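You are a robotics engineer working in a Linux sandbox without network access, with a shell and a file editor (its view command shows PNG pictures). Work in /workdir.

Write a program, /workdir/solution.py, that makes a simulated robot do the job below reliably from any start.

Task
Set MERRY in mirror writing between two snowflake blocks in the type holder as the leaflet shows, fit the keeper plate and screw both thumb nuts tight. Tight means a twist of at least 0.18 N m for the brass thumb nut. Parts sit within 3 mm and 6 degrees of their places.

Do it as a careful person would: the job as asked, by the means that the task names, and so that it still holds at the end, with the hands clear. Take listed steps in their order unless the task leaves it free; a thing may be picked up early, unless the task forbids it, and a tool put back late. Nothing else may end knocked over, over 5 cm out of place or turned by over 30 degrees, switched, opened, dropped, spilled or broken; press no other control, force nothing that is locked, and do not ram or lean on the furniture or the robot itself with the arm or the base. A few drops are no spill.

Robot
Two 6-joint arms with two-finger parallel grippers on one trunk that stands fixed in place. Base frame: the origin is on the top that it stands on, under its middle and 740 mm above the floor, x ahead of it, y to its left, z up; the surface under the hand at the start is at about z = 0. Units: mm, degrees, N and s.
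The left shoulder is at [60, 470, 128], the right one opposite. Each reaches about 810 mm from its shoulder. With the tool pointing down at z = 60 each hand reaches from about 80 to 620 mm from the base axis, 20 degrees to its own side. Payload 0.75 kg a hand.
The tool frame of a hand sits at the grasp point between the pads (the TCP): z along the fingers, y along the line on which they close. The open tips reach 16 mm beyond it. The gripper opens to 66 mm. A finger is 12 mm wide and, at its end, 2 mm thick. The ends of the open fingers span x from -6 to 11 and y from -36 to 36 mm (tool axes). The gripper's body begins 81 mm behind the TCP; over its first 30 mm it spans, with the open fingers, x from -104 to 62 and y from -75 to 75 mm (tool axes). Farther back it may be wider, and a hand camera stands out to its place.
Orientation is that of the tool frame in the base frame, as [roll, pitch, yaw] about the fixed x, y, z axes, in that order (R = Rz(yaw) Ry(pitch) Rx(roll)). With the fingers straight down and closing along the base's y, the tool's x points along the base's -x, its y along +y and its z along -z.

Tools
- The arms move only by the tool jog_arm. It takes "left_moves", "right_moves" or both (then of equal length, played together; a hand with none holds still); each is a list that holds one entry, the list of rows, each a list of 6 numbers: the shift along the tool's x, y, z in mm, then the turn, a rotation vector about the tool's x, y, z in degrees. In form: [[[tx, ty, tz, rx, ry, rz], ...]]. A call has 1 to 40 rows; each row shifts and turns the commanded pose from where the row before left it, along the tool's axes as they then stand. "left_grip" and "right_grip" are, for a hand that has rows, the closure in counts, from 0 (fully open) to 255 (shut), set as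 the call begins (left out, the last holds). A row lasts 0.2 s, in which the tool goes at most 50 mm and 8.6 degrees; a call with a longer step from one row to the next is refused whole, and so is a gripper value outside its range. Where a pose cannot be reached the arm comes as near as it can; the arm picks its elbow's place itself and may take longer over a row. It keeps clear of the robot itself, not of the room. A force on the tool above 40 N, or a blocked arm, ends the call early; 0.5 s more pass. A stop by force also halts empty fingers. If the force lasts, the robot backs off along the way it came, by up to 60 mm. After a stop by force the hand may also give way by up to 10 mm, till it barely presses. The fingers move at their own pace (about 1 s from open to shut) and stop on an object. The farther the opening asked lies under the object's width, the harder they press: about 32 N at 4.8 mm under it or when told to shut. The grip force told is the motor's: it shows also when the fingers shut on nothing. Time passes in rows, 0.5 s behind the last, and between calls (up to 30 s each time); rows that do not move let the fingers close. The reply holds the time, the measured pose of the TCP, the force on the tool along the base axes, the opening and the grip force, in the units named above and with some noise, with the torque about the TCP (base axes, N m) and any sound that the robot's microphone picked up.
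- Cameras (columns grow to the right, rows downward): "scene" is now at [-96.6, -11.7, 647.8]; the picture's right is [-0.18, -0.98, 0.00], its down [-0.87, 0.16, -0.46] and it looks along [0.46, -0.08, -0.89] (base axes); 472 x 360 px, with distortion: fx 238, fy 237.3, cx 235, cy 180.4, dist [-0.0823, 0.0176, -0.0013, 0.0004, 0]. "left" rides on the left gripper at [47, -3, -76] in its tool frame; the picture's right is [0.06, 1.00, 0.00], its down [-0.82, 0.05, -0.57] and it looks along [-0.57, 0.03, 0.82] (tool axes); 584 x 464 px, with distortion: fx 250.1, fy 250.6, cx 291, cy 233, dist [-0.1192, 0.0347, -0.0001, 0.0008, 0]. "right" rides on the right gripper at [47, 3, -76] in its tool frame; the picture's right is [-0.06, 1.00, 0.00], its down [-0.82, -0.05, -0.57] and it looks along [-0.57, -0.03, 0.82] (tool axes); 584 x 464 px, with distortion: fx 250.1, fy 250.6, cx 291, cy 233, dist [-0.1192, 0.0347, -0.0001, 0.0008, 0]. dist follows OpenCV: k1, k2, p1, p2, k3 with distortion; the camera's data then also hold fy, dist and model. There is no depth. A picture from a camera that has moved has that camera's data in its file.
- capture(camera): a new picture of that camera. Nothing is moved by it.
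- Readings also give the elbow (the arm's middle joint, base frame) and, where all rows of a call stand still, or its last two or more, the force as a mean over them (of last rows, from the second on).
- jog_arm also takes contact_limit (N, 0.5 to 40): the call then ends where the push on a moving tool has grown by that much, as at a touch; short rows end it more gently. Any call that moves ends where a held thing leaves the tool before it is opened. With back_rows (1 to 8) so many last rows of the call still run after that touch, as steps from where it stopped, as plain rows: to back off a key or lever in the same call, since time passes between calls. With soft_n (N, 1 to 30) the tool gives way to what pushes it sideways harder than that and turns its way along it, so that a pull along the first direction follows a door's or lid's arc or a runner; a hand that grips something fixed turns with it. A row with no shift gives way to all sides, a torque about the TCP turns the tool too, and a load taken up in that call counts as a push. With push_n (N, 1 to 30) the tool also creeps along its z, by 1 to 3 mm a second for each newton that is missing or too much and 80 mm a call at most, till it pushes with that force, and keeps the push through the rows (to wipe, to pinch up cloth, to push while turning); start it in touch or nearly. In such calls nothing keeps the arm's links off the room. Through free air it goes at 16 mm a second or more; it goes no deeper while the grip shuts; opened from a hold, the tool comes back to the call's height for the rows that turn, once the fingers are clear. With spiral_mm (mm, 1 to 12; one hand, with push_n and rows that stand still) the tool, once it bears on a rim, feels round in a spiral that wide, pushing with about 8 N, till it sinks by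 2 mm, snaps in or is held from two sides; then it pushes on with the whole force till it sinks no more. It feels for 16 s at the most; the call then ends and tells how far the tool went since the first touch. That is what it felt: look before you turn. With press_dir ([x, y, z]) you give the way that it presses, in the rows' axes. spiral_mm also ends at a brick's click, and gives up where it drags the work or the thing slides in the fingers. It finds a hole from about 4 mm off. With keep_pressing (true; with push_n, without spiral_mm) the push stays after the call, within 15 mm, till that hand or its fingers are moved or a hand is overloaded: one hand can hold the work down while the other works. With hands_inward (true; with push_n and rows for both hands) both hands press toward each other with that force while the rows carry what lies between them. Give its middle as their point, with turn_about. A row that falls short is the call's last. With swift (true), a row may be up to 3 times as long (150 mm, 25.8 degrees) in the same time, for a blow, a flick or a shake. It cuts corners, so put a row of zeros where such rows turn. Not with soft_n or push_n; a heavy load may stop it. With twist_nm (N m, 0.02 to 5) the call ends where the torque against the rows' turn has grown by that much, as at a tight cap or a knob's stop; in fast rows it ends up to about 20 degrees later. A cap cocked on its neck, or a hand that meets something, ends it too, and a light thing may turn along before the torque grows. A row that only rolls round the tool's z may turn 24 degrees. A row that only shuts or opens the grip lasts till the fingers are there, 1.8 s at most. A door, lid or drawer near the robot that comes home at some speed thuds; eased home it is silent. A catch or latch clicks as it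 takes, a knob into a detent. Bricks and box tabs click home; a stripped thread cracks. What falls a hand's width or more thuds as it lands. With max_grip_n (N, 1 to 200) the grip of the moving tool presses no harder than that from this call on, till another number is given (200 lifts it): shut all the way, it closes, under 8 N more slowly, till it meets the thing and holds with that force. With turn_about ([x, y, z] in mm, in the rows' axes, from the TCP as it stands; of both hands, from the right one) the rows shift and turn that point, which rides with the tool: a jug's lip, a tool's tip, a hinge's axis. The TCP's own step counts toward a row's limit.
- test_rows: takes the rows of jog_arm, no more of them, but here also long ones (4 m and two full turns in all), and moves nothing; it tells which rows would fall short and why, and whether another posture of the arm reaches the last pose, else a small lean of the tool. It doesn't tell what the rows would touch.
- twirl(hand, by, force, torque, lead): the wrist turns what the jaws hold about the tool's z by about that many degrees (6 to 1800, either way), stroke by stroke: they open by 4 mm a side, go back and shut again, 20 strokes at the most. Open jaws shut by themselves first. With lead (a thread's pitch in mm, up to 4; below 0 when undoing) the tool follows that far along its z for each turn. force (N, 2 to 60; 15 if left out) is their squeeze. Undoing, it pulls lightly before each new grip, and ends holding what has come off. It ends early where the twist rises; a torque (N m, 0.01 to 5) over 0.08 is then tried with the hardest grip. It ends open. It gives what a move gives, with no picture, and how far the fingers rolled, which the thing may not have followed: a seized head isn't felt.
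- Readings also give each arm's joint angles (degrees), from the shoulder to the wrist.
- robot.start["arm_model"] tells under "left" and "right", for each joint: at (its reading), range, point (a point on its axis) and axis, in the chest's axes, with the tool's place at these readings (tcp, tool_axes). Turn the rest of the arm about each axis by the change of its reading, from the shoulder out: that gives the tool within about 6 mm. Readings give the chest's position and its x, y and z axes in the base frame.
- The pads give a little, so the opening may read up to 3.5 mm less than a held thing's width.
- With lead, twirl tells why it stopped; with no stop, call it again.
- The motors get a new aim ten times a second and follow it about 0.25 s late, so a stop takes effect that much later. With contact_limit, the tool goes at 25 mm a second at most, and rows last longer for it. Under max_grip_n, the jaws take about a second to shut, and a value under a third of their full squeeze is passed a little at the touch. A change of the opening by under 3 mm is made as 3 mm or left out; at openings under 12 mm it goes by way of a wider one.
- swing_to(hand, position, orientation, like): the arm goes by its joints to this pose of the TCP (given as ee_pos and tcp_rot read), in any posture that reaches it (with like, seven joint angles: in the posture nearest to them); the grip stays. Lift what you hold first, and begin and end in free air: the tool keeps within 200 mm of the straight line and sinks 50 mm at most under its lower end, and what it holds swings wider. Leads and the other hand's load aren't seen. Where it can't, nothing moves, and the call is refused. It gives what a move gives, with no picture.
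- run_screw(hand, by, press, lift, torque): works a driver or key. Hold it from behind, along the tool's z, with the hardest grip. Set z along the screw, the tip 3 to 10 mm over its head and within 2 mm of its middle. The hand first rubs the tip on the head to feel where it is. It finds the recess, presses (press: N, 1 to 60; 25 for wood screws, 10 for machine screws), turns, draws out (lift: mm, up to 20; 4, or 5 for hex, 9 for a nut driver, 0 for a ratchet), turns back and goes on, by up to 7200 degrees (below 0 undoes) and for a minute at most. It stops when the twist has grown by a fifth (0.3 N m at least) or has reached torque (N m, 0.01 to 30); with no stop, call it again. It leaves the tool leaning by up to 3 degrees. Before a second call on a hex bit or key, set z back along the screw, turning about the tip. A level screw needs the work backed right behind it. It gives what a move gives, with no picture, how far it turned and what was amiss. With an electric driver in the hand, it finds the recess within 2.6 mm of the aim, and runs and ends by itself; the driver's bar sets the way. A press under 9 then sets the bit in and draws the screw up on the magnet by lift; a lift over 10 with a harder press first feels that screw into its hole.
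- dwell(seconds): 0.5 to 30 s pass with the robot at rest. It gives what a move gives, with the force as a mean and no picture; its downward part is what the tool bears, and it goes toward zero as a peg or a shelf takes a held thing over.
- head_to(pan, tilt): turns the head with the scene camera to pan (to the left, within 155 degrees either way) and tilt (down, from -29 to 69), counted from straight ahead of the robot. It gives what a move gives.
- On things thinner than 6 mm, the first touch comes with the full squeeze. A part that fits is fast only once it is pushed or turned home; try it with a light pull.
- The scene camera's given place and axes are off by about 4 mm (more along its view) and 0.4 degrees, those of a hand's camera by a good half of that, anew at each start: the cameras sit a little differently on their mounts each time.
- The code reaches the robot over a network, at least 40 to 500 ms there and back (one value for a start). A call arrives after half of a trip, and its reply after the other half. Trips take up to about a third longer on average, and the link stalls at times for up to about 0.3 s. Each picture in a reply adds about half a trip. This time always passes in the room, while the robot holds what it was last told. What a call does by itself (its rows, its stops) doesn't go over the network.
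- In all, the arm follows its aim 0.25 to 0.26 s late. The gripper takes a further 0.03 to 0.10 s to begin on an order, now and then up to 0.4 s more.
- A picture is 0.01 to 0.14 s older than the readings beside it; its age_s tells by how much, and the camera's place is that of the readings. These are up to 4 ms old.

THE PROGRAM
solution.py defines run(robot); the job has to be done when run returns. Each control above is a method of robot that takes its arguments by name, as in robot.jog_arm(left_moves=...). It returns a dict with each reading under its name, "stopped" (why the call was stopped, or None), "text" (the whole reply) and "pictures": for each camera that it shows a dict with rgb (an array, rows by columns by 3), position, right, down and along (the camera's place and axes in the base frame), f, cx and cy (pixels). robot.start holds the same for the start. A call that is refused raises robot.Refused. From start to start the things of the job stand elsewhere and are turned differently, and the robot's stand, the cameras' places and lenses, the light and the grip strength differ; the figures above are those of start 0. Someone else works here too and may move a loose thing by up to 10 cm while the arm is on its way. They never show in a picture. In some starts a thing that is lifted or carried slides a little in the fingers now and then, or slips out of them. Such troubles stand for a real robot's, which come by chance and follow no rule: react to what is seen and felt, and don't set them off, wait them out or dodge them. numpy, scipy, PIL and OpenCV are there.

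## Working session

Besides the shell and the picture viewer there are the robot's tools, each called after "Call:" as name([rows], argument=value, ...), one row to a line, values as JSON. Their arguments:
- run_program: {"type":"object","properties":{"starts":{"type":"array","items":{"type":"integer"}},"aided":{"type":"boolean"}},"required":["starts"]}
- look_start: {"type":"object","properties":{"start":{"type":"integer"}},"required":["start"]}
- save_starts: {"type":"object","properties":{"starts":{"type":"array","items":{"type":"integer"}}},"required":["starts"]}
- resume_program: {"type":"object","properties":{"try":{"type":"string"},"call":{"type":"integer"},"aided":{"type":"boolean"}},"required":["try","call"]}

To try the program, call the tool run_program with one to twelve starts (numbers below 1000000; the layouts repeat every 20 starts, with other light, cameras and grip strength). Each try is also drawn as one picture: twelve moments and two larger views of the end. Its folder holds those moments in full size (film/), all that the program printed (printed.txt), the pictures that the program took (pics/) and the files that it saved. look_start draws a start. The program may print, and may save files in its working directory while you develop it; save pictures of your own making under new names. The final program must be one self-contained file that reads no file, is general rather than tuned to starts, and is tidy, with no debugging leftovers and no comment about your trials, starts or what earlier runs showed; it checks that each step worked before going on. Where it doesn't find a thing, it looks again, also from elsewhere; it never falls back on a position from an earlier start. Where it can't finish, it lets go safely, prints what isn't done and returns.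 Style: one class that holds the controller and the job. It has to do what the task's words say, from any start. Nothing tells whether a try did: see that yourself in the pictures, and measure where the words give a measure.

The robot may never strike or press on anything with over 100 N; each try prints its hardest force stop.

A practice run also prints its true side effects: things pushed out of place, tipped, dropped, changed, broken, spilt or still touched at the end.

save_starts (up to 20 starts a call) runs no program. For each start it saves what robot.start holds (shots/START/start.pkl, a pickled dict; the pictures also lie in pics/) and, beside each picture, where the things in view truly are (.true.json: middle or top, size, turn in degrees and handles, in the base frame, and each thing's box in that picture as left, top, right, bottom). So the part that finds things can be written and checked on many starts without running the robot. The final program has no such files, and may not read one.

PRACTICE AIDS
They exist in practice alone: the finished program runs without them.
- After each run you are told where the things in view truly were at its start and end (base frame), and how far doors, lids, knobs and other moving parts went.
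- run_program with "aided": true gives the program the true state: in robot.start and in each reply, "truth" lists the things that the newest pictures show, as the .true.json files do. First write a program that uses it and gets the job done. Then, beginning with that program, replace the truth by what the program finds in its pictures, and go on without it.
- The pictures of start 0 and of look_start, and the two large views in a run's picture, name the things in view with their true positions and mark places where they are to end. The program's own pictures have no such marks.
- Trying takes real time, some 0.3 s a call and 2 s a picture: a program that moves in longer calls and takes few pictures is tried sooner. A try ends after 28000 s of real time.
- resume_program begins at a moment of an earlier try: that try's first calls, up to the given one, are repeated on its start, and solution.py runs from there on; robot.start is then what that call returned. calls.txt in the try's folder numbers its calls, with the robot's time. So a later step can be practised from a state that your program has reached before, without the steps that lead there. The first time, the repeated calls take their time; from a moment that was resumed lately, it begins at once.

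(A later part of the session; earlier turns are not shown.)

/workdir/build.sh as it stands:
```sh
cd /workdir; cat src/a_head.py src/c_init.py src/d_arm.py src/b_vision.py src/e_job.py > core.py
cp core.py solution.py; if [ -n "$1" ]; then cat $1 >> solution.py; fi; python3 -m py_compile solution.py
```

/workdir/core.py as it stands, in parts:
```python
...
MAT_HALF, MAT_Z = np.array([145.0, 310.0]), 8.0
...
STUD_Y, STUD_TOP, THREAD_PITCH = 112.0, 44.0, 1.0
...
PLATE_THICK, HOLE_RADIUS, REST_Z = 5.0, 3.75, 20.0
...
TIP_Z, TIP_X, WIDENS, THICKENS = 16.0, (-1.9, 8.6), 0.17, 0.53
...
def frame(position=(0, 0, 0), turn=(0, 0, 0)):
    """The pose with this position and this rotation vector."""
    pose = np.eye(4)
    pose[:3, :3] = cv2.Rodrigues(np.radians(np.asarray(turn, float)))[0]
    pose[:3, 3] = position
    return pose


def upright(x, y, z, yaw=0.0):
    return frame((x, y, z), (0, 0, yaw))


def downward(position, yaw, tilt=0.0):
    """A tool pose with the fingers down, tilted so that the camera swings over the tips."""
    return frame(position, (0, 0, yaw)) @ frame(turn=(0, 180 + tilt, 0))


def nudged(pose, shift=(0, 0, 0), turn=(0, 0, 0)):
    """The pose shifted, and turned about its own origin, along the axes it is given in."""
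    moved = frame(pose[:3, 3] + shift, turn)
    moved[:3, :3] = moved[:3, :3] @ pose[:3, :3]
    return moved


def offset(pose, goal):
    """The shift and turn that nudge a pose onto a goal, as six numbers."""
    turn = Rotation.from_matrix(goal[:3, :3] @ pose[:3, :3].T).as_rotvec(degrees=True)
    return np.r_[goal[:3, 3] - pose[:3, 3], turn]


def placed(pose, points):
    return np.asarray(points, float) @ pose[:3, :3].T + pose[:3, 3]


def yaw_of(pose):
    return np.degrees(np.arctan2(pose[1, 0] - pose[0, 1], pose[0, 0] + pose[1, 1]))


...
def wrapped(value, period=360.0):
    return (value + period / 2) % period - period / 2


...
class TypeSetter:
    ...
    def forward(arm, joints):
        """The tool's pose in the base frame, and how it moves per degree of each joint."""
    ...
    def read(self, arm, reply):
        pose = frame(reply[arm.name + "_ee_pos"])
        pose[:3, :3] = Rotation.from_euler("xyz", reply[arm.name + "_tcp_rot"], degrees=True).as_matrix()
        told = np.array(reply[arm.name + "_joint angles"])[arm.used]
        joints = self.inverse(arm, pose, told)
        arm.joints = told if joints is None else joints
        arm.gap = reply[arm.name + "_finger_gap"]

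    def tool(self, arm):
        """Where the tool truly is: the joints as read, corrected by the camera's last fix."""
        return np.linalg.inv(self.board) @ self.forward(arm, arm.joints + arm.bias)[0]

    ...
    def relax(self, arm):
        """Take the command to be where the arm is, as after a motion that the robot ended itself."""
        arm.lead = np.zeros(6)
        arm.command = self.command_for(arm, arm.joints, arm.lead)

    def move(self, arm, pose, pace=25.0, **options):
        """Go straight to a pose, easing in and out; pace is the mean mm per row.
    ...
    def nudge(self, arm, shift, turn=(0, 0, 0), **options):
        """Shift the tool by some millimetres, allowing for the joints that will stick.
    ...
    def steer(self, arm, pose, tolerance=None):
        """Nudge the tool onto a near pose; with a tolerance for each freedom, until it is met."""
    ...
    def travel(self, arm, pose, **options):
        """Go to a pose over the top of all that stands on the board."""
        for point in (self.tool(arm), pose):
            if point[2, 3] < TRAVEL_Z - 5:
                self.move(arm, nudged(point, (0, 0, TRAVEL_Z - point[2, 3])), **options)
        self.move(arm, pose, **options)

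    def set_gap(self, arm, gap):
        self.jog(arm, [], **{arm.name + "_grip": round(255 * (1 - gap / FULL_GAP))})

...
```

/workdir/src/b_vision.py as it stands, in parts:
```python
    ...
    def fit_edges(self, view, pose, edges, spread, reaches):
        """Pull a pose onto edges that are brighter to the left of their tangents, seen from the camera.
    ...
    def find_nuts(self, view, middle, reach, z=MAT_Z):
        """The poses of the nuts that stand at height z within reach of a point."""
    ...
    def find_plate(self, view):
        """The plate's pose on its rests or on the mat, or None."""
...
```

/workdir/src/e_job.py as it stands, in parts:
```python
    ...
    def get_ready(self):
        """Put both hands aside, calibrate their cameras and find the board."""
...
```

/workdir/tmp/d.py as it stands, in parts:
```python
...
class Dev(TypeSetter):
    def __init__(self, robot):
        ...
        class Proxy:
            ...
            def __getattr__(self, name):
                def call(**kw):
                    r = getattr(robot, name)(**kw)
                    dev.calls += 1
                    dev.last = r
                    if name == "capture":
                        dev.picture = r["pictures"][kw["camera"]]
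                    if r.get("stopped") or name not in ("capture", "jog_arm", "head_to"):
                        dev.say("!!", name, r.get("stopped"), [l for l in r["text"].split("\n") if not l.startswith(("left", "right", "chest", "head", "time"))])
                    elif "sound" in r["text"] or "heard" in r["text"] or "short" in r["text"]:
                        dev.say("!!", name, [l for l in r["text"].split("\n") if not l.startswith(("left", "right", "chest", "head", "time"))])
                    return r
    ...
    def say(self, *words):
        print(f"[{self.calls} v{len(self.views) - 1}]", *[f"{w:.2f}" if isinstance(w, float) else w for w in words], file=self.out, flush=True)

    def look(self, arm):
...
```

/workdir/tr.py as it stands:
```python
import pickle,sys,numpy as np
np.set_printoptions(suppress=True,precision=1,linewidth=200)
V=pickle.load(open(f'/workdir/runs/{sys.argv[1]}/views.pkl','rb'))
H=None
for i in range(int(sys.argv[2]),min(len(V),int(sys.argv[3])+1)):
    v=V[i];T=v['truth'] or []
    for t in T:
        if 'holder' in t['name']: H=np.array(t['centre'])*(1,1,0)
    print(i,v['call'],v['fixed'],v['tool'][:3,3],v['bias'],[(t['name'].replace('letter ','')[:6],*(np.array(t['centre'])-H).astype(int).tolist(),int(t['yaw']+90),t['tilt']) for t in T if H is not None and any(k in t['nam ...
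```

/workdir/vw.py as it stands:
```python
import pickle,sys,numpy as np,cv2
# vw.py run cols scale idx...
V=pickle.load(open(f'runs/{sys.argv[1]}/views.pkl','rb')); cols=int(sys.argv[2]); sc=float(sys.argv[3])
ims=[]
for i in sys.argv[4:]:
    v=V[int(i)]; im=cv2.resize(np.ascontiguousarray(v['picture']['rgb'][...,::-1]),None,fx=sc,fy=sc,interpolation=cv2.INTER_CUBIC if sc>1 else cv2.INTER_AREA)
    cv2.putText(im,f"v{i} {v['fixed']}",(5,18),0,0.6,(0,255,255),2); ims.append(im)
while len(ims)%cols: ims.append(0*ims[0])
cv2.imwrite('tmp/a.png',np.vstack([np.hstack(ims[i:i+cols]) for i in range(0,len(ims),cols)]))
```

View /workdir/tmp/a.png

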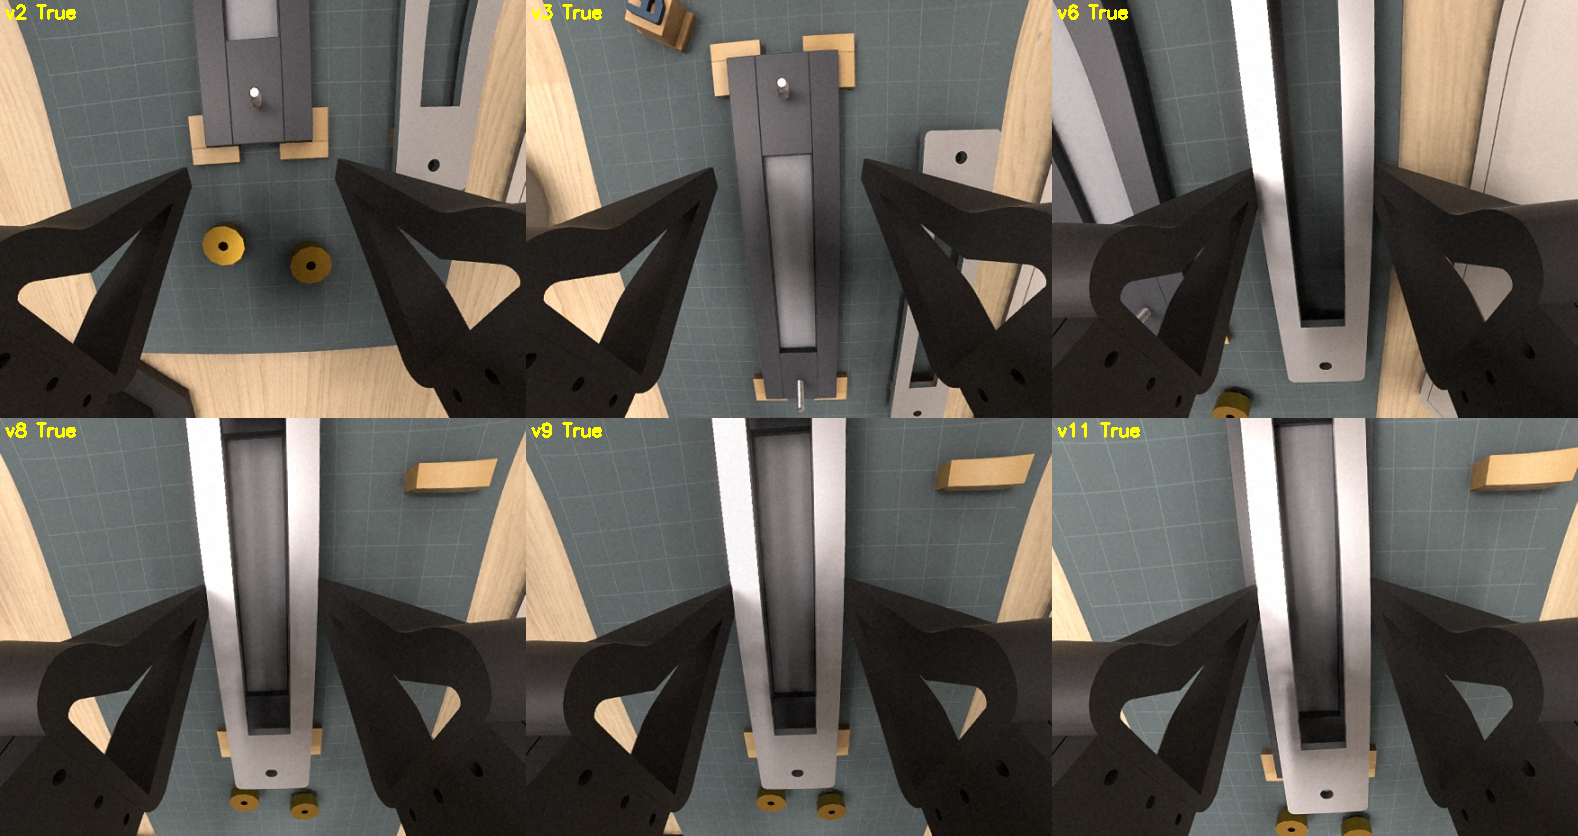

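```bash
cd /workdir && cat > x1.py <<'EOF'


def exp(self):
    self.get_ready()
    arm = self.right
    self.travel(arm, downward((0, -315, 140), -90, 20))
    view = self.look(arm)
    nuts = self.find_nuts(view, (0, -215), 125)
    self.say("nuts", [(n[:3, 3], round(yaw_of(n))) for n in nuts])
    self.travel(arm, downward((60, -170, 170), -90, 20))
    view = self.look(arm)
    plate = self.find_plate(view)
    plate = upright(*plate[:2, 3], REST_Z, yaw_of(plate))
    grip = downward((0, 0, 0), -90, 15)
    lowest, pad = placed(grip, [(TIP_X[0], 0, TIP_Z), (np.mean(TIP_X), 0, TIP_Z - 10)])
    grip = nudged(grip, (-pad[0], -pad[1], -9 - lowest[2]))
    for h in (45, 20):
        (self.travel if h > 30 else self.move)(arm, nudged(plate @ grip, (0, 0, h)))
        view = self.look(arm)
        plate, share = self.fit_edges(view, plate, self.plate_edges, (4, 4, 0, 0, 0, 2), (8, 4, 2))
    self.move(arm, nudged(plate @ grip, (0, 0, 4)), 10)
    self.steer(arm, plate @ grip)
    self.set_gap(arm, 0)
    view = self.look(arm)
    plate, share = self.fit_edges(view, plate, self.plate_edges, (4, 4, 1, 1, 1, 2), (8, 4, 2))
    self.say("grip", arm.gap, share, offset(view.tool, plate @ grip))
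    held = np.linalg.inv(view.tool) @ plate

    def hold():
        nonlocal held
        before = self.tool(arm)
        view = self.look(arm)
        pose, share = self.fit_edges(view, view.tool @ held, self.plate_edges, (2, 2, 3, 2, 1, 1), (8, 4, 2))
        holes = placed(pose, [(0, -STUD_Y, 0), (0, STUD_Y, 0)]) - [(0, -STUD_Y, 0), (0, STUD_Y, 0)]
        self.say("hold", share, "slip", offset(view.tool @ held, pose), "jump", offset(before, view.tool), "holes", holes.round(1).tolist(), self.last["right_force"])
        held = np.linalg.inv(view.tool) @ pose
        return pose, holes

    self.travel(arm, upright(0, 0, 62) @ np.linalg.inv(held))
    hold()
    self.move(arm, upright(0, 0, 49) @ np.linalg.inv(held), 10)
    tolerance = (0, 0, 0, 1, 2, 0.25)
    pressed = 0
    for _ in range(14):
        pose, holes = hold()
        if holes[:, 2].max() < STUD_TOP - 3.5:
            break
        e = offset(pose, upright(0, 0, STUD_TOP + 2))
        if pressed or np.linalg.norm(holes[:, :2], axis=1).max() < 1.0:
            e[2] = -5 if pressed < 2 else 0
            pressed += 1
        self.say("   nudge", e.round(2).tolist())
        self.nudge(arm, e[:3], e[3:] * (np.abs(e) > tolerance)[3:])
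    for z in (36, 31):
        self.steer(arm, upright(0, 0, z) @ np.linalg.inv(held))
        hold()
    self.set_gap(arm, 66)
    self.move(arm, nudged(self.tool(arm), (0, 0, 40)))
    view = self.look(arm)
    pose, share = self.fit_edges(view, upright(0, 0, 20), self.plate_edges, (2, 2, 3, 2, 1, 1), (8, 4, 2))
    self.say("seat", share, offset(np.eye(4), pose).round(2).tolist())
    # nut
    self.set_gap(arm, 44)
    nut = nuts[0]
    def ngrip(nut):
        return downward((*nut[:2, 3], MAT_Z + 3 + TIP_Z), -90 + wrapped(yaw_of(nut) + 15, 30))
    for h in (50, 20):
        (self.travel if h > 30 else self.move)(arm, nudged(ngrip(nut), (0, 0, h)))
        view = self.look(arm)
        found = self.find_nuts(view, nut[:2, 3], 10)
        self.say("nut", [offset(np.eye(4), n).round(2).tolist() for n in found])
        nut = found[0] if found else nut
    self.move(arm, nudged(ngrip(nut), (0, 0, 4)), 10)
    self.steer(arm, ngrip(nut))
    for _ in range(4):
        view = self.look(arm)
        e = offset(view.tool, ngrip(nut))
        self.say("  at", e)
        if np.abs(e[:2]).max() < 0.5:
            break
        self.nudge(arm, e[:3])
    self.set_gap(arm, 0)
    view = self.look(arm)
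    nut, share = self.fit_edges(view, nut, self.nut_edges, (2, 2, 0, 0, 0, 5), (4, 2))
    held = np.linalg.inv(view.tool) @ nut
    self.say("grip", arm.gap, share, held[:3, 3])
    goal = downward((0, -STUD_Y, STUD_TOP + 12 + held[2, 3]), -90)
    self.travel(arm, goal)
    view = self.look(arm)
    pose, share = self.fit_edges(view, view.tool @ held, self.nut_edges, (2, 2, 3, 0, 0, 5), (4, 2))
    self.say("hold", share, offset(view.tool @ held, pose))
    self.move(arm, nudged(goal, (0, 0, -8)), 10)
    for _ in range(6):
        view = self.look(arm)
        e = offset(view.tool, nudged(goal, (0, 0, -10)))
        e[:2] = np.array([0, -STUD_Y]) - (view.tool @ held)[:2, 3]
        self.say("  err", e)
        if np.abs(e[:2]).max() < 0.5:
            break
        self.nudge(arm, e[:3], e[3:] * (np.abs(e[3:]) > 1))
    for _ in range(2):
        self.nudge(arm, (0, 0, -3))
        view = self.look(arm)
        self.say("  down", (view.tool @ held)[:3, 3], self.last["right_force"])
    for _ in range(6):
        reply = self.robot.twirl(hand="right", by=720, lead=1, torque=0.25)
        self.read(arm, reply)
        self.relax(arm)
        view = self.look(arm)
        self.say("  twirled", arm.gap, arm.joints, offset(view.tool, goal), self.last["right_force"])


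Dev.run = exp
EOF
cat dev.py x1.py > tmp/d.py && sh build.sh tmp/d.py
```

```text
(no output)
```

Call:
run_program(starts=[0], aided=true)

```text
start 0: the program ran to its end; ended at 31 s after 23 calls; force stops 0; side effects: ty keeper is still touched; ty keeper does not stay where it was left; picture: runs/014_start0/film.png
truly, at the start (base frame, mm): snowflake type block middle [283.0, 135.0, 20.0], turned -105.0 degrees; letter m type block middle [164.0, 200.0, 20.0], turned -90.0 degrees; letter e type block middle [350.0, 200.0, 20.0], turned -90.0 degrees; letter r type block middle [181.0, 101.0, 20.0], turned -117.0 degrees; letter r type block middle [350.0, 148.0, 20.0], turned -90.0 degrees; letter y type block middle [226.0, 200.0, 20.0], turned -90.0 degrees; snowflake type block middle [164.0, 148.0, 20.0], turned -90.0 degrees; keeper plate middle [355.0, -100.0, 23.0], turned -90.0 degrees; brass thumb nut middle [280.0, -275.0, 16.0], turned -90.0 degrees; brass thumb nut middle [223.0, -258.0, 16.0], turned -101.0 degrees; leaflet middle [531.0, -83.0, 133.0], turned -91.0 degrees; iron type holder middle [250.0, -60.0, 26.0], turned -90.0 degrees; type project board middle [250.0, -60.0, 10.0], turned -90.0 degrees; letter n type block middle [288.0, 200.0, 20.0], turned -90.0 degrees; letter l type block middle [226.0, 148.0, 20.0], turned -90.0 degrees
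truly, at the end (base frame, mm): snowflake type block middle [283.0, 135.0, 20.0], turned -105.0 degrees; letter m type block middle [164.0, 200.0, 20.0], turned -90.0 degrees; letter e type block middle [350.0, 200.0, 20.0], turned -90.0 degrees; letter r type block middle [181.0, 101.0, 20.0], turned -117.0 degrees; letter r type block middle [350.0, 148.0, 20.0], turned -90.0 degrees; letter y type block middle [226.0, 200.0, 20.0], turned -90.0 degrees; snowflake type block middle [164.0, 148.0, 20.0], turned -90.0 degrees; keeper plate middle [250.0, -59.0, 64.0], turned -90.0 degrees; brass thumb nut middle [280.0, -275.0, 16.0], turned -90.0 degrees; brass thumb nut middle [223.0, -258.0, 16.0], turned -101.0 degrees; iron type holder middle [250.0, -60.0, 26.0], turned -90.0 degrees; type project board middle [250.0, -60.0, 10.0], turned -90.0 degrees; letter l type block middle [226.0, 148.0, 20.0], turned -90.0 degrees; letter n type block middle [288.0, 200.0, 20.0], turned -90.0 degrees; leaflet middle [531.0, -83.0, 133.0], turned -91.0 degrees
```

```bash
cd /workdir && grep -v LOOK runs/014_start0/out.txt | cut -c1-420
```

```text
[8 v0] nuts [(array([ -27. , -198.1,    8. ]), -11), (array([  30. , -215.1,    8. ]), 1)]
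[19 v4] grip 47.00 0.98 [-0.1 -0.4  1.1 -0.4 -0.1  0.1]
[23 v5] Traceback (most recent call last):
  File "solution.py", line 1057, in run
    dev.run()
    ~~~~~~~^^
  File "solution.py", line 1101, in exp
    hold()
    ~~~~^^
  File "solution.py", line 1096, in hold
    self.say("hold", share, "slip", offset(view.tool @ held, pose), "jump", offset(before, view.tool), "holes", holes.round(1).tolist(), self.last["right_force"])
                                                                                                                                         ~~~~~~~~~^^^^^^^^^^^^^^^
KeyError: 'right_force'
```

```bash
cd /workdir && sed -i 's/                    dev.last = r/                    dev.last = {**dev.last, **r}/' dev.py && cat dev.py x1.py > tmp/d.py && sh build.sh tmp/d.py
```

```text
(no output)
```

Call:
run_program(starts=[0], aided=true)

```text
start 0: the program ran to its end; ended at 207 s after 77 calls; force stops 0; side effects: ty keeper is still touched; ty nut is still touched; picture: runs/015_start0/film.png
truly, at the start (base frame, mm): snowflake type block middle [283.0, 135.0, 20.0], turned -105.0 degrees; letter m type block middle [164.0, 200.0, 20.0], turned -90.0 degrees; letter e type block middle [350.0, 200.0, 20.0], turned -90.0 degrees; letter r type block middle [181.0, 101.0, 20.0], turned -117.0 degrees; letter r type block middle [350.0, 148.0, 20.0], turned -90.0 degrees; letter y type block middle [226.0, 200.0, 20.0], turned -90.0 degrees; snowflake type block middle [164.0, 148.0, 20.0], turned -90.0 degrees; keeper plate middle [355.0, -100.0, 23.0], turned -90.0 degrees; brass thumb nut middle [280.0, -275.0, 16.0], turned -90.0 degrees; brass thumb nut middle [223.0, -258.0, 16.0], turned -101.0 degrees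; leaflet middle [531.0, -83.0, 133.0], turned -91.0 degrees; iron type holder middle [250.0, -60.0, 26.0], turned -90.0 degrees; type project board middle [250.0, -60.0, 10.0], turned -90.0 degrees; letter n type block middle [288.0, 200.0, 20.0], turned -90.0 degrees; letter l type block middle [226.0, 148.0, 20.0], turned -90.0 degrees
truly, at the end (base frame, mm): snowflake type block middle [283.0, 135.0, 20.0], turned -105.0 degrees; letter m type block middle [164.0, 200.0, 20.0], turned -90.0 degrees; letter e type block middle [350.0, 200.0, 20.0], turned -90.0 degrees; letter r type block middle [181.0, 101.0, 20.0], turned -117.0 degrees; letter r type block middle [350.0, 148.0, 20.0], turned -90.0 degrees; letter y type block middle [226.0, 200.0, 20.0], turned -90.0 degrees; snowflake type block middle [164.0, 148.0, 20.0], turned -90.0 degrees; keeper plate middle [249.0, -59.0, 22.0], turned -90.0 degrees; brass thumb nut middle [280.0, -275.0, 16.0], turned -90.0 degrees; brass thumb nut middle [250.0, -171.0, 38.0], turned 156.0 degrees; iron type holder middle [250.0, -59.0, 26.0], turned -90.0 degrees; type project board middle [250.0, -60.0, 10.0], turned -90.0 degrees; leaflet middle [531.0, -83.0, 133.0], turned -91.0 degrees; letter n type block middle [288.0, 200.0, 20.0], turned -90.0 degrees; letter l type block middle [226.0, 148.0, 20.0], turned -90.0 degrees
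```

```bash
cd /workdir && grep -v LOOK runs/015_start0/out.txt | cut -c1-420
```

```text
[8 v0] nuts [(array([ -27. , -198.1,    8. ]), -11), (array([  30. , -215.1,    8. ]), 0)]
[19 v4] grip 47.30 0.98 [-0.1  0.3  0.2  0.  -0.   0.1]
[23 v5] hold 0.92 slip [ 0.  -0.1 -0.   0.3 -0.1 -0. ] jump [ 0.6  1.4  0.9 -0.1  0.3 -0. ] holes [[-0.4, 1.2, 61.6], [-0.1, 1.2, 62.5]] [1.6, 1.8, 6.2]
[25 v6] hold 0.91 slip [-0. -0. -0.  0. -0.  0.] jump [ 0.6  0.8  0.2 -0.1  0.1  0. ] holes [[0.8, -0.1, 50.3], [-0.0, -0.1, 49.1]] [1.6, 2.7, 5.1]
[25 v6]    nudge [-0.41, 0.08, -5.0, 0.29, -0.1, -0.22]
[27 v7] hold 0.91 slip [-0.  0.  0.  0. -0.  0.] jump [ 0.2  0.8  0.1 -0.1  0.1 -0. ] holes [[1.2, 0.4, 45.4], [0.6, 0.4, 44.4]] [3.1, 1.9, 5.8]
[27 v7]    nudge [-0.87, -0.4, -5.0, 0.26, 0.02, -0.15]
[29 v8] hold 0.94 slip [-0.  -0.1 -0.   0.   0.   0. ] jump [ 0.3  0.8  0.3 -0.1  0.1 -0. ] holes [[0.9, -0.3, 39.7], [0.1, -0.3, 38.5]] [1.0, 2.9, 5.4]
[31 v9] hold 0.90 slip [0.  0.1 0.1 0.  0.  0. ] jump [ 0.5  0.8  0.4 -0.1  0.1  0. ] holes [[0.4, 0.4, 36.9], [-0.5, 0.4, 35.7]] [2.2, 2.5, 4.3]
[33 v10] hold 0.92 slip [ 0.   0.  -0.1 -0.   0.  -0. ] jump [ 0.2  0.7  0.3 -0.1  0.1 -0.1] holes [[0.0, 0.9, 31.3], [-0.7, 0.9, 30.0]] [1.9, 2.8, 5.1]
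[36 v11] seat 0.94 [-0.45, 0.76, 19.73, 0.15, 0.19, 0.27]
[39 v12] nut [[-27.01, -197.98, 8.0, 0.0, 0.0, -10.26]]
[41 v13] nut []
[44 v14]   at [ 0.3 -0.5  0.9 -0.  -0.1  0.2]
[46 v15]   at [ 1.   0.4  1.6  0.3 -0.3  0.2]
[48 v16]   at [ 0.1  1.1  1.5  0.3 -0.3  0.2]
[50 v17]   at [ 0.1  1.   1.5  0.3 -0.3  0.2]
[53 v18] grip 25.10 0.76 [ 1.2  0.  17.5]
[57 v19] hold 0.29 [-0.1  1.2  1.8 -0.  -0.   3.9]
[59 v20]   err [-0.9 -1.4 -3.2  0.1  0.2 -0.4]
[61 v21]   err [ 0.2  0.3  0.7  0.2  0.1 -0.4]
[63 v22]   down [  -0.3 -112.5   42.6] [1.5, 2.0, 5.6]
[65 v23]   down [  -0.3 -112.5   40. ] [1.1, 3.0, 5.6]
[66 v23] !! twirl None ['fingers rolled: 58.0', 'strokes: 2']
[67 v24]   twirled 65.90 [ 56.6  10.7 113.9  -0.7  57.3 175. ] [-3.5 -0.3 30.8  0.9 -1.4 30.6] [-1.7, -0.7, 1.7]
[68 v24] !! twirl the grip shut on nothing ['fingers rolled: 27.0', 'strokes: 2', 'stopped: the grip shut on nothing']
[69 v25]   twirled 40.50 [ 55.8  11.9 112.9  -0.2  57.9 119.1] [ -8.3  -0.9  34.1   0.5  -2.1 -24.3] [5.2, 1.5, 6.3]
[70 v25] !! twirl the jaws are shut, and hold nothing ['fingers rolled: 0.0', 'strokes: 0', 'stopped: the jaws are shut, and hold nothing']
[71 v26]   twirled 39.90 [ 55.9  11.9 112.9  -0.3  58.1 120.4] [ -8.2  -0.3  34.2   0.7  -2.1 -23.1] [4.2, -0.3, 6.3]
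[72 v26] !! twirl the jaws are shut, and hold nothing ['fingers rolled: 0.0', 'strokes: 0', 'stopped: the jaws are shut, and hold nothing']
[73 v27]   twirled 39.60 [ 55.8  11.9 113.   -0.3  58.  121.2] [ -8.1   0.   34.2   0.8  -2.2 -22.4] [4.4, -0.6, 6.6]
[74 v27] !! twirl the jaws are shut, and hold nothing ['fingers rolled: 0.0', 'strokes: 0', 'stopped: the jaws are shut, and hold nothing']
[75 v28]   twirled 39.30 [ 55.9  11.9 112.9  -0.3  58.1 121.8] [ -8.    0.2  34.1   0.8  -2.2 -21.8] [1.6, -5.4, 5.5]
[76 v28] !! twirl the jaws are shut, and hold nothing ['fingers rolled: 0.0', 'strokes: 0', 'stopped: the jaws are shut, and hold nothing']
[77 v29]   twirled 39.20 [ 55.8  11.9 112.9  -0.4  58.2 122.3] [ -7.9   0.4  34.2   0.9  -2.2 -21.2] [1.7, -4.9, 5.2]
```

```bash
cd /workdir && python3 vw.py 015_start0 3 0.9 13 18 21 23 24 25; python3 tr.py 015_start0 18 26 nut holder | cut -c1-250; tail -16 runs/015_start0/calls.txt | head -8
```

```text
18 53 True [ -27.7 -199.3   25.6] [-0.4  0.  -0.5  1.6 -0.2  1.2] [('brass ', 30, -215, 16, 0, 0), ('brass ', -28, -198, 16, -17, 0), ('iron t', 0, 0, 26, 0, 0)]
19 57 True [   1.5 -111.4   73.4] [-0.5  0.  -0.5  1.7 -0.2  1. ] [('brass ', 30, -215, 16, 0, 0), ('brass ', 1, -110, 63, -21, 1), ('iron t', 0, 0, 26, 0, 0)]
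20 59 True [   0.9 -111.8   66.7] [-0.4  0.  -0.5  1.7 -0.2  1.1] [('brass ', 30, -215, 16, 0, 0), ('brass ', 1, -111, 57, -21, 1), ('iron t', 0, 0, 26, 0, 0)]
21 61 True [  -0.2 -113.5   62.8] [-0.5 -0.  -0.5  1.7 -0.2  1. ] [('brass ', 30, -215, 16, 0, 0), ('brass ', 0, -112, 53, -21, 1), ('iron t', 0, 0, 26, 0, 0)]
22 63 True [  -0.4 -113.7   60.1] [-0.4 -0.  -0.5  1.6 -0.2  1.1] [('brass ', 30, -215, 16, 0, 0), ('brass ', 0, -113, 50, -21, 1), ('iron t', 0, 0, 26, 0, 0)]
23 65 True [  -0.4 -113.7   57.5] [-0.5  0.  -0.5  1.7 -0.2  1. ] [('brass ', 30, -215, 16, 0, 0), ('brass ', 0, -113, 48, -21, 1), ('iron t', 0, 0, 26, 0, 0)]
24 67 True [   3.5 -111.7   42.7] [-0.5 -0.  -0.5  1.9 -0.2  0.9] [('brass ', 30, -215, 16, 0, 0), ('brass ', 0, -112, 38, -82, 0), ('iron t', 0, 0, 26, 0, 0)]
25 69 True [   8.3 -111.1   39.4] [-0.3 -0.1 -0.4  1.4 -0.4  1.3] [('brass ', 30, -216, 16, 0, 0), ('brass ', 0, -112, 38, 245, 0), ('iron t', 0, 0, 26, 0, 0)]
26 71 True [   8.2 -111.7   39.4] [-0.4 -0.1 -0.4  1.5 -0.4  1.2] [('brass ', 30, -216, 16, 0, 0), ('brass ', 0, -112, 38, 246, 0), ('iron t', 0, 0, 26, 0, 0)]
62 59.4 s jog_arm
63 59.5 s capture
64 60.6 s jog_arm
65 60.6 s capture
66 124.5 s twirl
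67 124.6 s capture
68 197.4 s twirl
69 197.4 s capture
```

View /workdir/tmp/a.png

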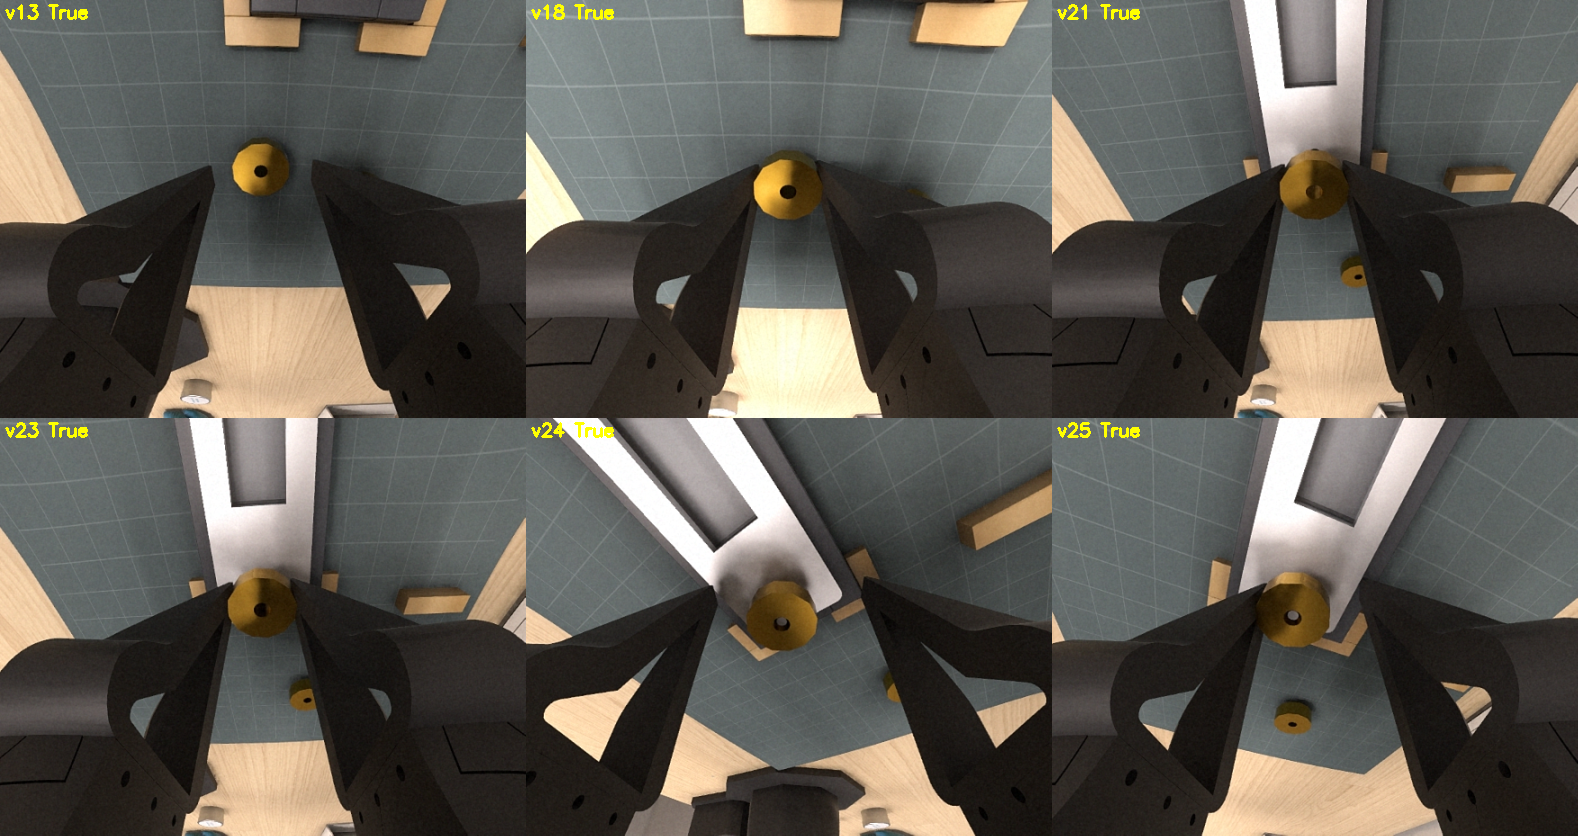

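```bash
cd /workdir && python3 - <<'EOF'
s=open('x1.py').read()
i=s.index("    for _ in range(2):\n        self.nudge(arm, (0, 0, -3))")
s=s[:i]+'''    self.say("limits", arm.limits, arm.joints)
    for _ in range(4):
        self.nudge(arm, (0, 0, -4.5))
        before = self.forward(arm, arm.joints)[0]
        view = self.look(arm)
        self.say("  down", (view.tool @ held)[:3, 3], self.last["right_force"], offset(before, self.forward(arm, arm.joints)[0]).round(2).tolist())

    def roll(angle, step=24, **options):
        count = int(np.ceil(abs(angle) / step))
        reply = self.robot.jog_arm(right_moves=[[[0, 0, 0, 0, 0, angle / count]] * count + [[0] * 6] * 2], **options)
        arm.command = arm.command @ frame(turn=(0, 0, angle))
        self.read(arm, reply)
        if reply["stopped"]:
            self.relax(arm)
        nut = [(t["centre"], t["yaw"]) for t in self.last["truth"] if "nut" in t["name"] and t["centre"][2] > 20]
        self.say("   roll", round(angle), arm.gap, round(arm.joints[5], 1), self.tool(arm)[:3, 3], reply["right_force"], reply["right_wrist_torque"], reply["time"])
        return reply

    roll(-150 - arm.joints[5])
    for _ in range(9):
        reply = roll(300, 15, twist_nm=0.1)
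        self.set_gap(arm, 40)
        self.look(arm)
        self.say([(t["centre"], t["yaw"]) for t in self.last["truth"] if "nut" in t["name"] and t["centre"][2] > 20])
        roll(-150 - arm.joints[5])
        view = self.look(arm)
        self.nudge(arm, np.array([0, -STUD_Y, 46]) - view.tool[:3, 3])
        self.say("  centred", self.tool(arm)[:3, 3])
        self.set_gap(arm, 0)
        if reply["stopped"]:
            break
    for _ in range(14):
        reply = roll(2)
        if abs(reply["right_wrist_torque"][2]) > 0.6:
            break
    self.set_gap(arm, 40)
    self.look(arm)
    self.say([(t["centre"], t["yaw"]) for t in self.last["truth"] if "nut" in t["name"] and t["centre"][2] > 20])
    self.move(arm, nudged(self.tool(arm), (0, 0, 40)))
    self.look(arm)


Dev.run = exp
'''
open('x1.py','w').write(s)
EOF
cat dev.py x1.py > tmp/d.py && sh build.sh tmp/d.py
```

```text
(no output)
```

Call:
run_program(starts=[0], aided=true)

```text
start 0: the program ran to its end; ended at 204 s after 147 calls; force stops 0; side effects: none; picture: runs/016_start0/film.png
truly, at the start (base frame, mm): snowflake type block middle [283.0, 135.0, 20.0], turned -105.0 degrees; letter m type block middle [164.0, 200.0, 20.0], turned -90.0 degrees; letter e type block middle [350.0, 200.0, 20.0], turned -90.0 degrees; letter r type block middle [181.0, 101.0, 20.0], turned -117.0 degrees; letter r type block middle [350.0, 148.0, 20.0], turned -90.0 degrees; letter y type block middle [226.0, 200.0, 20.0], turned -90.0 degrees; snowflake type block middle [164.0, 148.0, 20.0], turned -90.0 degrees; keeper plate middle [355.0, -100.0, 23.0], turned -90.0 degrees; brass thumb nut middle [280.0, -275.0, 16.0], turned -90.0 degrees; brass thumb nut middle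 [223.0, -258.0, 16.0], turned -101.0 degrees; leaflet middle [531.0, -83.0, 133.0], turned -91.0 degrees; iron type holder middle [250.0, -60.0, 26.0], turned -90.0 degrees; type project board middle [250.0, -60.0, 10.0], turned -90.0 degrees; letter n type block middle [288.0, 200.0, 20.0], turned -90.0 degrees; letter l type block middle [226.0, 148.0, 20.0], turned -90.0 degrees
truly, at the end (base frame, mm): snowflake type block middle [283.0, 135.0, 20.0], turned -105.0 degrees; letter m type block middle [164.0, 200.0, 20.0], turned -90.0 degrees; letter e type block middle [350.0, 200.0, 20.0], turned -90.0 degrees; letter r type block middle [181.0, 101.0, 20.0], turned -117.0 degrees; letter r type block middle [350.0, 148.0, 20.0], turned -90.0 degrees; letter y type block middle [226.0, 200.0, 20.0], turned -90.0 degrees; snowflake type block middle [164.0, 148.0, 20.0], turned -90.0 degrees; keeper plate middle [250.0, -59.0, 22.0], turned -90.0 degrees; brass thumb nut middle [280.0, -275.0, 16.0], turned -90.0 degrees; brass thumb nut middle [250.0, -172.0, 32.0], turned 71.0 degrees; iron type holder middle [250.0, -60.0, 26.0], turned -90.0 degrees; type project board middle [250.0, -60.0, 10.0], turned -90.0 degrees; leaflet middle [531.0, -83.0, 133.0], turned -91.0 degrees; letter n type block middle [288.0, 200.0, 20.0], turned -90.0 degrees; letter l type block middle [226.0, 148.0, 20.0], turned -90.0 degrees
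```

```bash
cd /workdir && grep -v LOOK runs/016_start0/out.txt | cut -c1-300 | sed -n '3,200p'
```

```text
[23 v5] hold 0.91 slip [-0.  -0.  -0.1  0.2  0.  -0. ] jump [ 0.6  1.4  0.7 -0.1  0.3 -0.1] holes [[0.6, 1.3, 61.0], [-0.5, 1.3, 61.2]] [1.2, 2.9, 4.7]
[25 v6] hold 0.91 slip [-0.  -0.   0.   0.  -0.1  0. ] jump [ 0.1  0.7  0.  -0.1  0.1 -0.1] holes [[-0.0, 0.6, 50.0], [1.0, 0.6, 50.4]] [1.3, 2.5, 5.0]
[25 v6]    nudge [-0.48, -0.57, -4.2, -0.1, -0.13, 0.26]
[27 v7] hold 0.92 slip [-0. -0. -0. -0. -0.  0.] jump [ 0.4  0.6 -0.1 -0.   0.2 -0.1] holes [[-0.3, 0.0, 45.6], [-0.3, 0.0, 46.2]] [1.9, 2.5, 5.4]
[27 v7]    nudge [0.3, -0.01, -5.0, -0.14, 0.05, 0.01]
[29 v8] hold 0.93 slip [ 0.   0.   0.   0.  -0.1 -0. ] jump [ 0.3  1.   0.2 -0.1  0.2  0. ] holes [[0.1, -0.2, 40.2], [-0.2, -0.2, 40.6]] [2.0, 2.5, 5.0]
[29 v8]    nudge [0.06, 0.22, -5.0, -0.11, 0.29, -0.09]
[31 v9] hold 0.89 slip [-0.  0.  0.  0.  0.  0.] jump [ 0.3  1.1  0.4 -0.1  0.1 -0.1] holes [[0.4, 0.2, 35.3], [0.0, 0.2, 35.4]] [2.1, 1.9, 5.1]
[33 v10] hold 0.91 slip [-0. -0. -0.  0. -0.  0.] jump [ 0.4  0.7  0.2 -0.1  0.1  0. ] holes [[-0.1, 0.2, 34.9], [-0.7, 0.2, 34.9]] [0.6, 1.0, 1.1]
[35 v11] hold 0.90 slip [ 0.  0. -0. -0.  0. -0.] jump [ 0.4  0.8  0.4 -0.   0.1 -0.1] holes [[0.1, 0.7, 31.7], [-0.3, 0.7, 31.4]] [0.9, 0.4, 5.1]
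[38 v12] seat 0.95 [-0.37, 0.77, 19.66, 0.18, 0.15, 0.07]
[41 v13] nut [[-27.0, -197.97, 8.0, 0.0, 0.0, -10.72]]
[43 v14] nut []
[46 v15]   at [-0.6 -1.   0.9  0.2  0.1  0.2]
[48 v16]   at [ 0.5  0.4  1.1  0.5 -0.2  0.2]
[50 v17] grip 25.10 0.79 [-0.7  0.1 17.8]
[54 v18] hold 0.26 [-0.2  0.6  0.5 -0.  -0.   2.7]
[56 v19]   err [-2.1  0.9 -3.1  0.1 -0.1 -0.2]
[58 v20]   err [-0.4  0.5  0.9  0.2 -0.2 -0.2]
[60 v21]   err [ 0.8  0.3  1.2  0.3 -0.2 -0.2]
[62 v22]   err [ 1.1  1.7  1.1  0.6 -0.4 -0.2]
[64 v23]   err [-0.1 -0.1 -0.4  0.5 -0.4 -0.2]
[64 v23] limits [[-175. -104.    2. -175. -105. -175.]
 [ 175.   70.  178.  175.  126.  175.]] [ 57.6   7.9 112.9  -1.6  60.5 145.7]
[66 v24]   down [   0.5 -111.5   43.7] [-4.7, -7.7, 0.7] [0.4, 0.96, -0.23, -0.09, 0.06, 0.02]
[68 v25]   down [   0.8 -110.9   42.8] [-6.8, -11.1, 7.9] [0.92, 0.81, -0.06, -0.05, 0.14, 0.01]
[70 v26]   down [   0.8 -109.6   38.9] [-5.6, -6.5, 6.4] [0.42, 0.86, -0.39, -0.14, 0.12, -0.04]
[72 v27]   down [   0.7 -110.4   35. ] [-9.3, -13.9, 11.3] [0.33, 1.08, -0.07, -0.1, 0.11, -0.0]
[73 v27]    roll -296 25.10 -149.70 [   1.3 -111.3   48.1] [-1.6, -3.7, 3.3] [-0.36, 0.29, -0.06] 72.80
[74 v27]    roll 300 25.10 150.00 [   0.9 -111.    46.9] [-6.2, -10.4, -1.6] [0.24, 0.12, 0.01] 79.40
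[76 v28] [([251.0, -171.0, 37.0], -116.0)]
[77 v28]    roll -300 40.00 -149.80 [   2.8 -108.3   48.4] [-3.9, -5.3, -0.1] [-0.22, 0.04, 0.03] 84.20
[79 v29]   centred [  -1.8 -113.8   46.3]
[81 v29]    roll 300 26.60 150.20 [  -1.9 -115.1   46.4] [5.9, 4.6, -1.7] [-0.05, 0.24, 0.04] 94.40
[83 v30] [([249.0, -172.0, 37.0], -58.0)]
[84 v30]    roll -300 40.60 -149.90 [  -3.9 -114.5   46.9] [1.4, 3.3, -3.5] [-0.09, 0.06, -0.02] 99.20
[86 v31]   centred [  -1.1 -112.8   47. ]
[88 v31]    roll 300 26.20 149.60 [  -0.7 -111.3   46. ] [-1.9, -0.4, -0.2] [0.36, -0.15, 0.01] 108.80
[90 v32] [([250.0, -172.0, 36.0], 6.0)]
[91 v32]    roll -300 40.20 -150.10 [   0.1 -113.9   46.3] [-2.4, -3.9, -0.8] [0.02, 0.06, -0.08] 113.60
[93 v33]   centred [  -0.9 -112.7   46.4]
[95 v33]    roll 300 25.10 150.20 [  -1.1 -112.8   45.7] [-3.0, -7.5, 0.5] [0.27, 0.04, 0.02] 124.10
[97 v34] [([250.0, -172.0, 35.0], 65.0)]
[98 v34]    roll -300 40.00 -149.60 [  -1.3 -111.3   45.7] [0.0, 0.4, 1.9] [-0.34, 0.09, -0.03] 129.20
[100 v35]   centred [  -0.5 -112.3   45.4]
[102 v35]    roll 300 26.20 149.60 [  -1.4 -111.4   45. ] [-1.3, -0.9, -0.9] [0.45, 0.12, 0.04] 139.90
[104 v36] [([249.0, -172.0, 34.0], 122.0)]
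[105 v36]    roll -300 40.20 -149.60 [   0.1 -113.1   45.3] [0.0, -0.7, -1.2] [0.12, -0.05, 0.0] 144.80
[107 v37]   centred [  -0.6 -113.1   45.6]
[109 v37]    roll 300 25.10 150.40 [  -1.2 -111.4   45.5] [1.4, 2.2, 0.5] [0.02, -0.05, 0.09] 153.20
[111 v38] [([249.0, -172.0, 33.0], -164.0)]
[112 v38]    roll -301 40.00 -149.80 [  -1.6 -112.5   46. ] [2.0, 3.0, -1.8] [-0.19, 0.13, -0.03] 158.00
[114 v39]   centred [  -1.5 -113.2   46. ]
[116 v39]    roll 300 25.30 149.40 [  -1.2 -112.3   46.4] [-2.5, -3.4, 0.0] [0.34, -0.14, 0.05] 167.70
[118 v40] [([250.0, -172.0, 32.0], -112.0)]
[119 v40]    roll -300 40.30 -150.00 [   0.7 -112.7   46.7] [-2.1, -2.7, -2.8] [0.16, -0.16, 0.0] 172.80
[121 v41]   centred [  -0.4 -112.2   46.9]
[123 v41] !! jog_arm stopped in row 13 (right hand): the torque grew by the amount asked; the commanded pose is now the measured one ['stopped in row 13 (right hand): the torque grew by the amount asked; the commanded pose is now the measured one']
[123 v41]    roll 300 26.70 21.00 [  -1.2 -112.9   46.5] [0.1, 0.6, 1.6] [-0.02, -0.14, -0.21] 178.80
[125 v42] [([250.0, -172.0, 32.0], 88.0)]
[126 v42]    roll -170 39.80 -149.80 [   0.  -112.1   46.7] [3.3, 4.3, 1.5] [-0.17, 0.13, -0.08] 182.60
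[128 v43]   centred [  -1.4 -112.    46.6]
[130 v43]    roll 2 25.30 -148.00 [  -1.1 -112.5   46.5] [2.9, 2.3, 2.6] [-0.19, 0.22, 0.03] 185.80
[131 v43]    roll 2 25.20 -146.20 [  -1.2 -112.5   46.5] [3.2, 1.8, 2.6] [-0.13, 0.27, 0.09] 187.00
[132 v43]    roll 2 25.10 -144.60 [  -1.3 -112.5   46.5] [3.5, 2.5, 2.9] [-0.16, 0.29, 0.15] 188.20
[133 v43]    roll 2 25.10 -142.70 [  -1.3 -112.4   46.4] [3.7, 2.3, 6.2] [-0.14, 0.23, 0.18] 189.40
[134 v43]    roll 2 25.10 -140.80 [  -1.2 -112.4   46.4] [3.0, 1.2, 5.8] [-0.31, 0.24, 0.13] 190.50
[135 v43]    roll 2 25.10 -138.70 [  -1.3 -112.3   46.4] [3.2, 1.9, 3.0] [-0.03, 0.18, 0.19] 191.70
[136 v43]    roll 2 25.10 -137.10 [  -1.3 -112.3   46.4] [3.4, 1.0, 2.7] [-0.17, 0.23, 0.27] 192.90
[137 v43]    roll 2 25.10 -135.20 [  -1.4 -112.3   46.4] [3.1, 0.7, 2.4] [-0.1, 0.2, 0.25] 194.10
[138 v43]    roll 2 25.10 -133.30 [  -1.4 -112.3   46.4] [1.1, -1.0, 2.1] [-0.1, 0.1, 0.32] 195.20
[139 v43]    roll 2 25.10 -131.10 [  -1.5 -112.3   46.4] [2.7, 1.7, 3.2] [-0.14, 0.29, 0.3] 196.40
[140 v43]    roll 2 25.10 -129.40 [  -1.6 -112.2   46.3] [3.3, 1.3, 2.3] [-0.2, 0.21, 0.36] 197.60
[141 v43]    roll 2 25.10 -127.30 [  -1.6 -112.2   46.3] [3.8, 1.1, 2.0] [-0.12, 0.22, 0.38] 198.70
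[142 v43]    roll 2 25.10 -125.30 [  -1.6 -112.2   46.3] [3.8, 1.0, 4.0] [-0.3, 0.31, 0.39] 199.90
[143 v43]    roll 2 25.10 -123.50 [  -1.6 -112.1   46.3] [3.7, 1.5, 3.5] [-0.26, 0.29, 0.42] 201.10
[145 v44] [([250.0, -172.0, 32.0], 71.0)]
```

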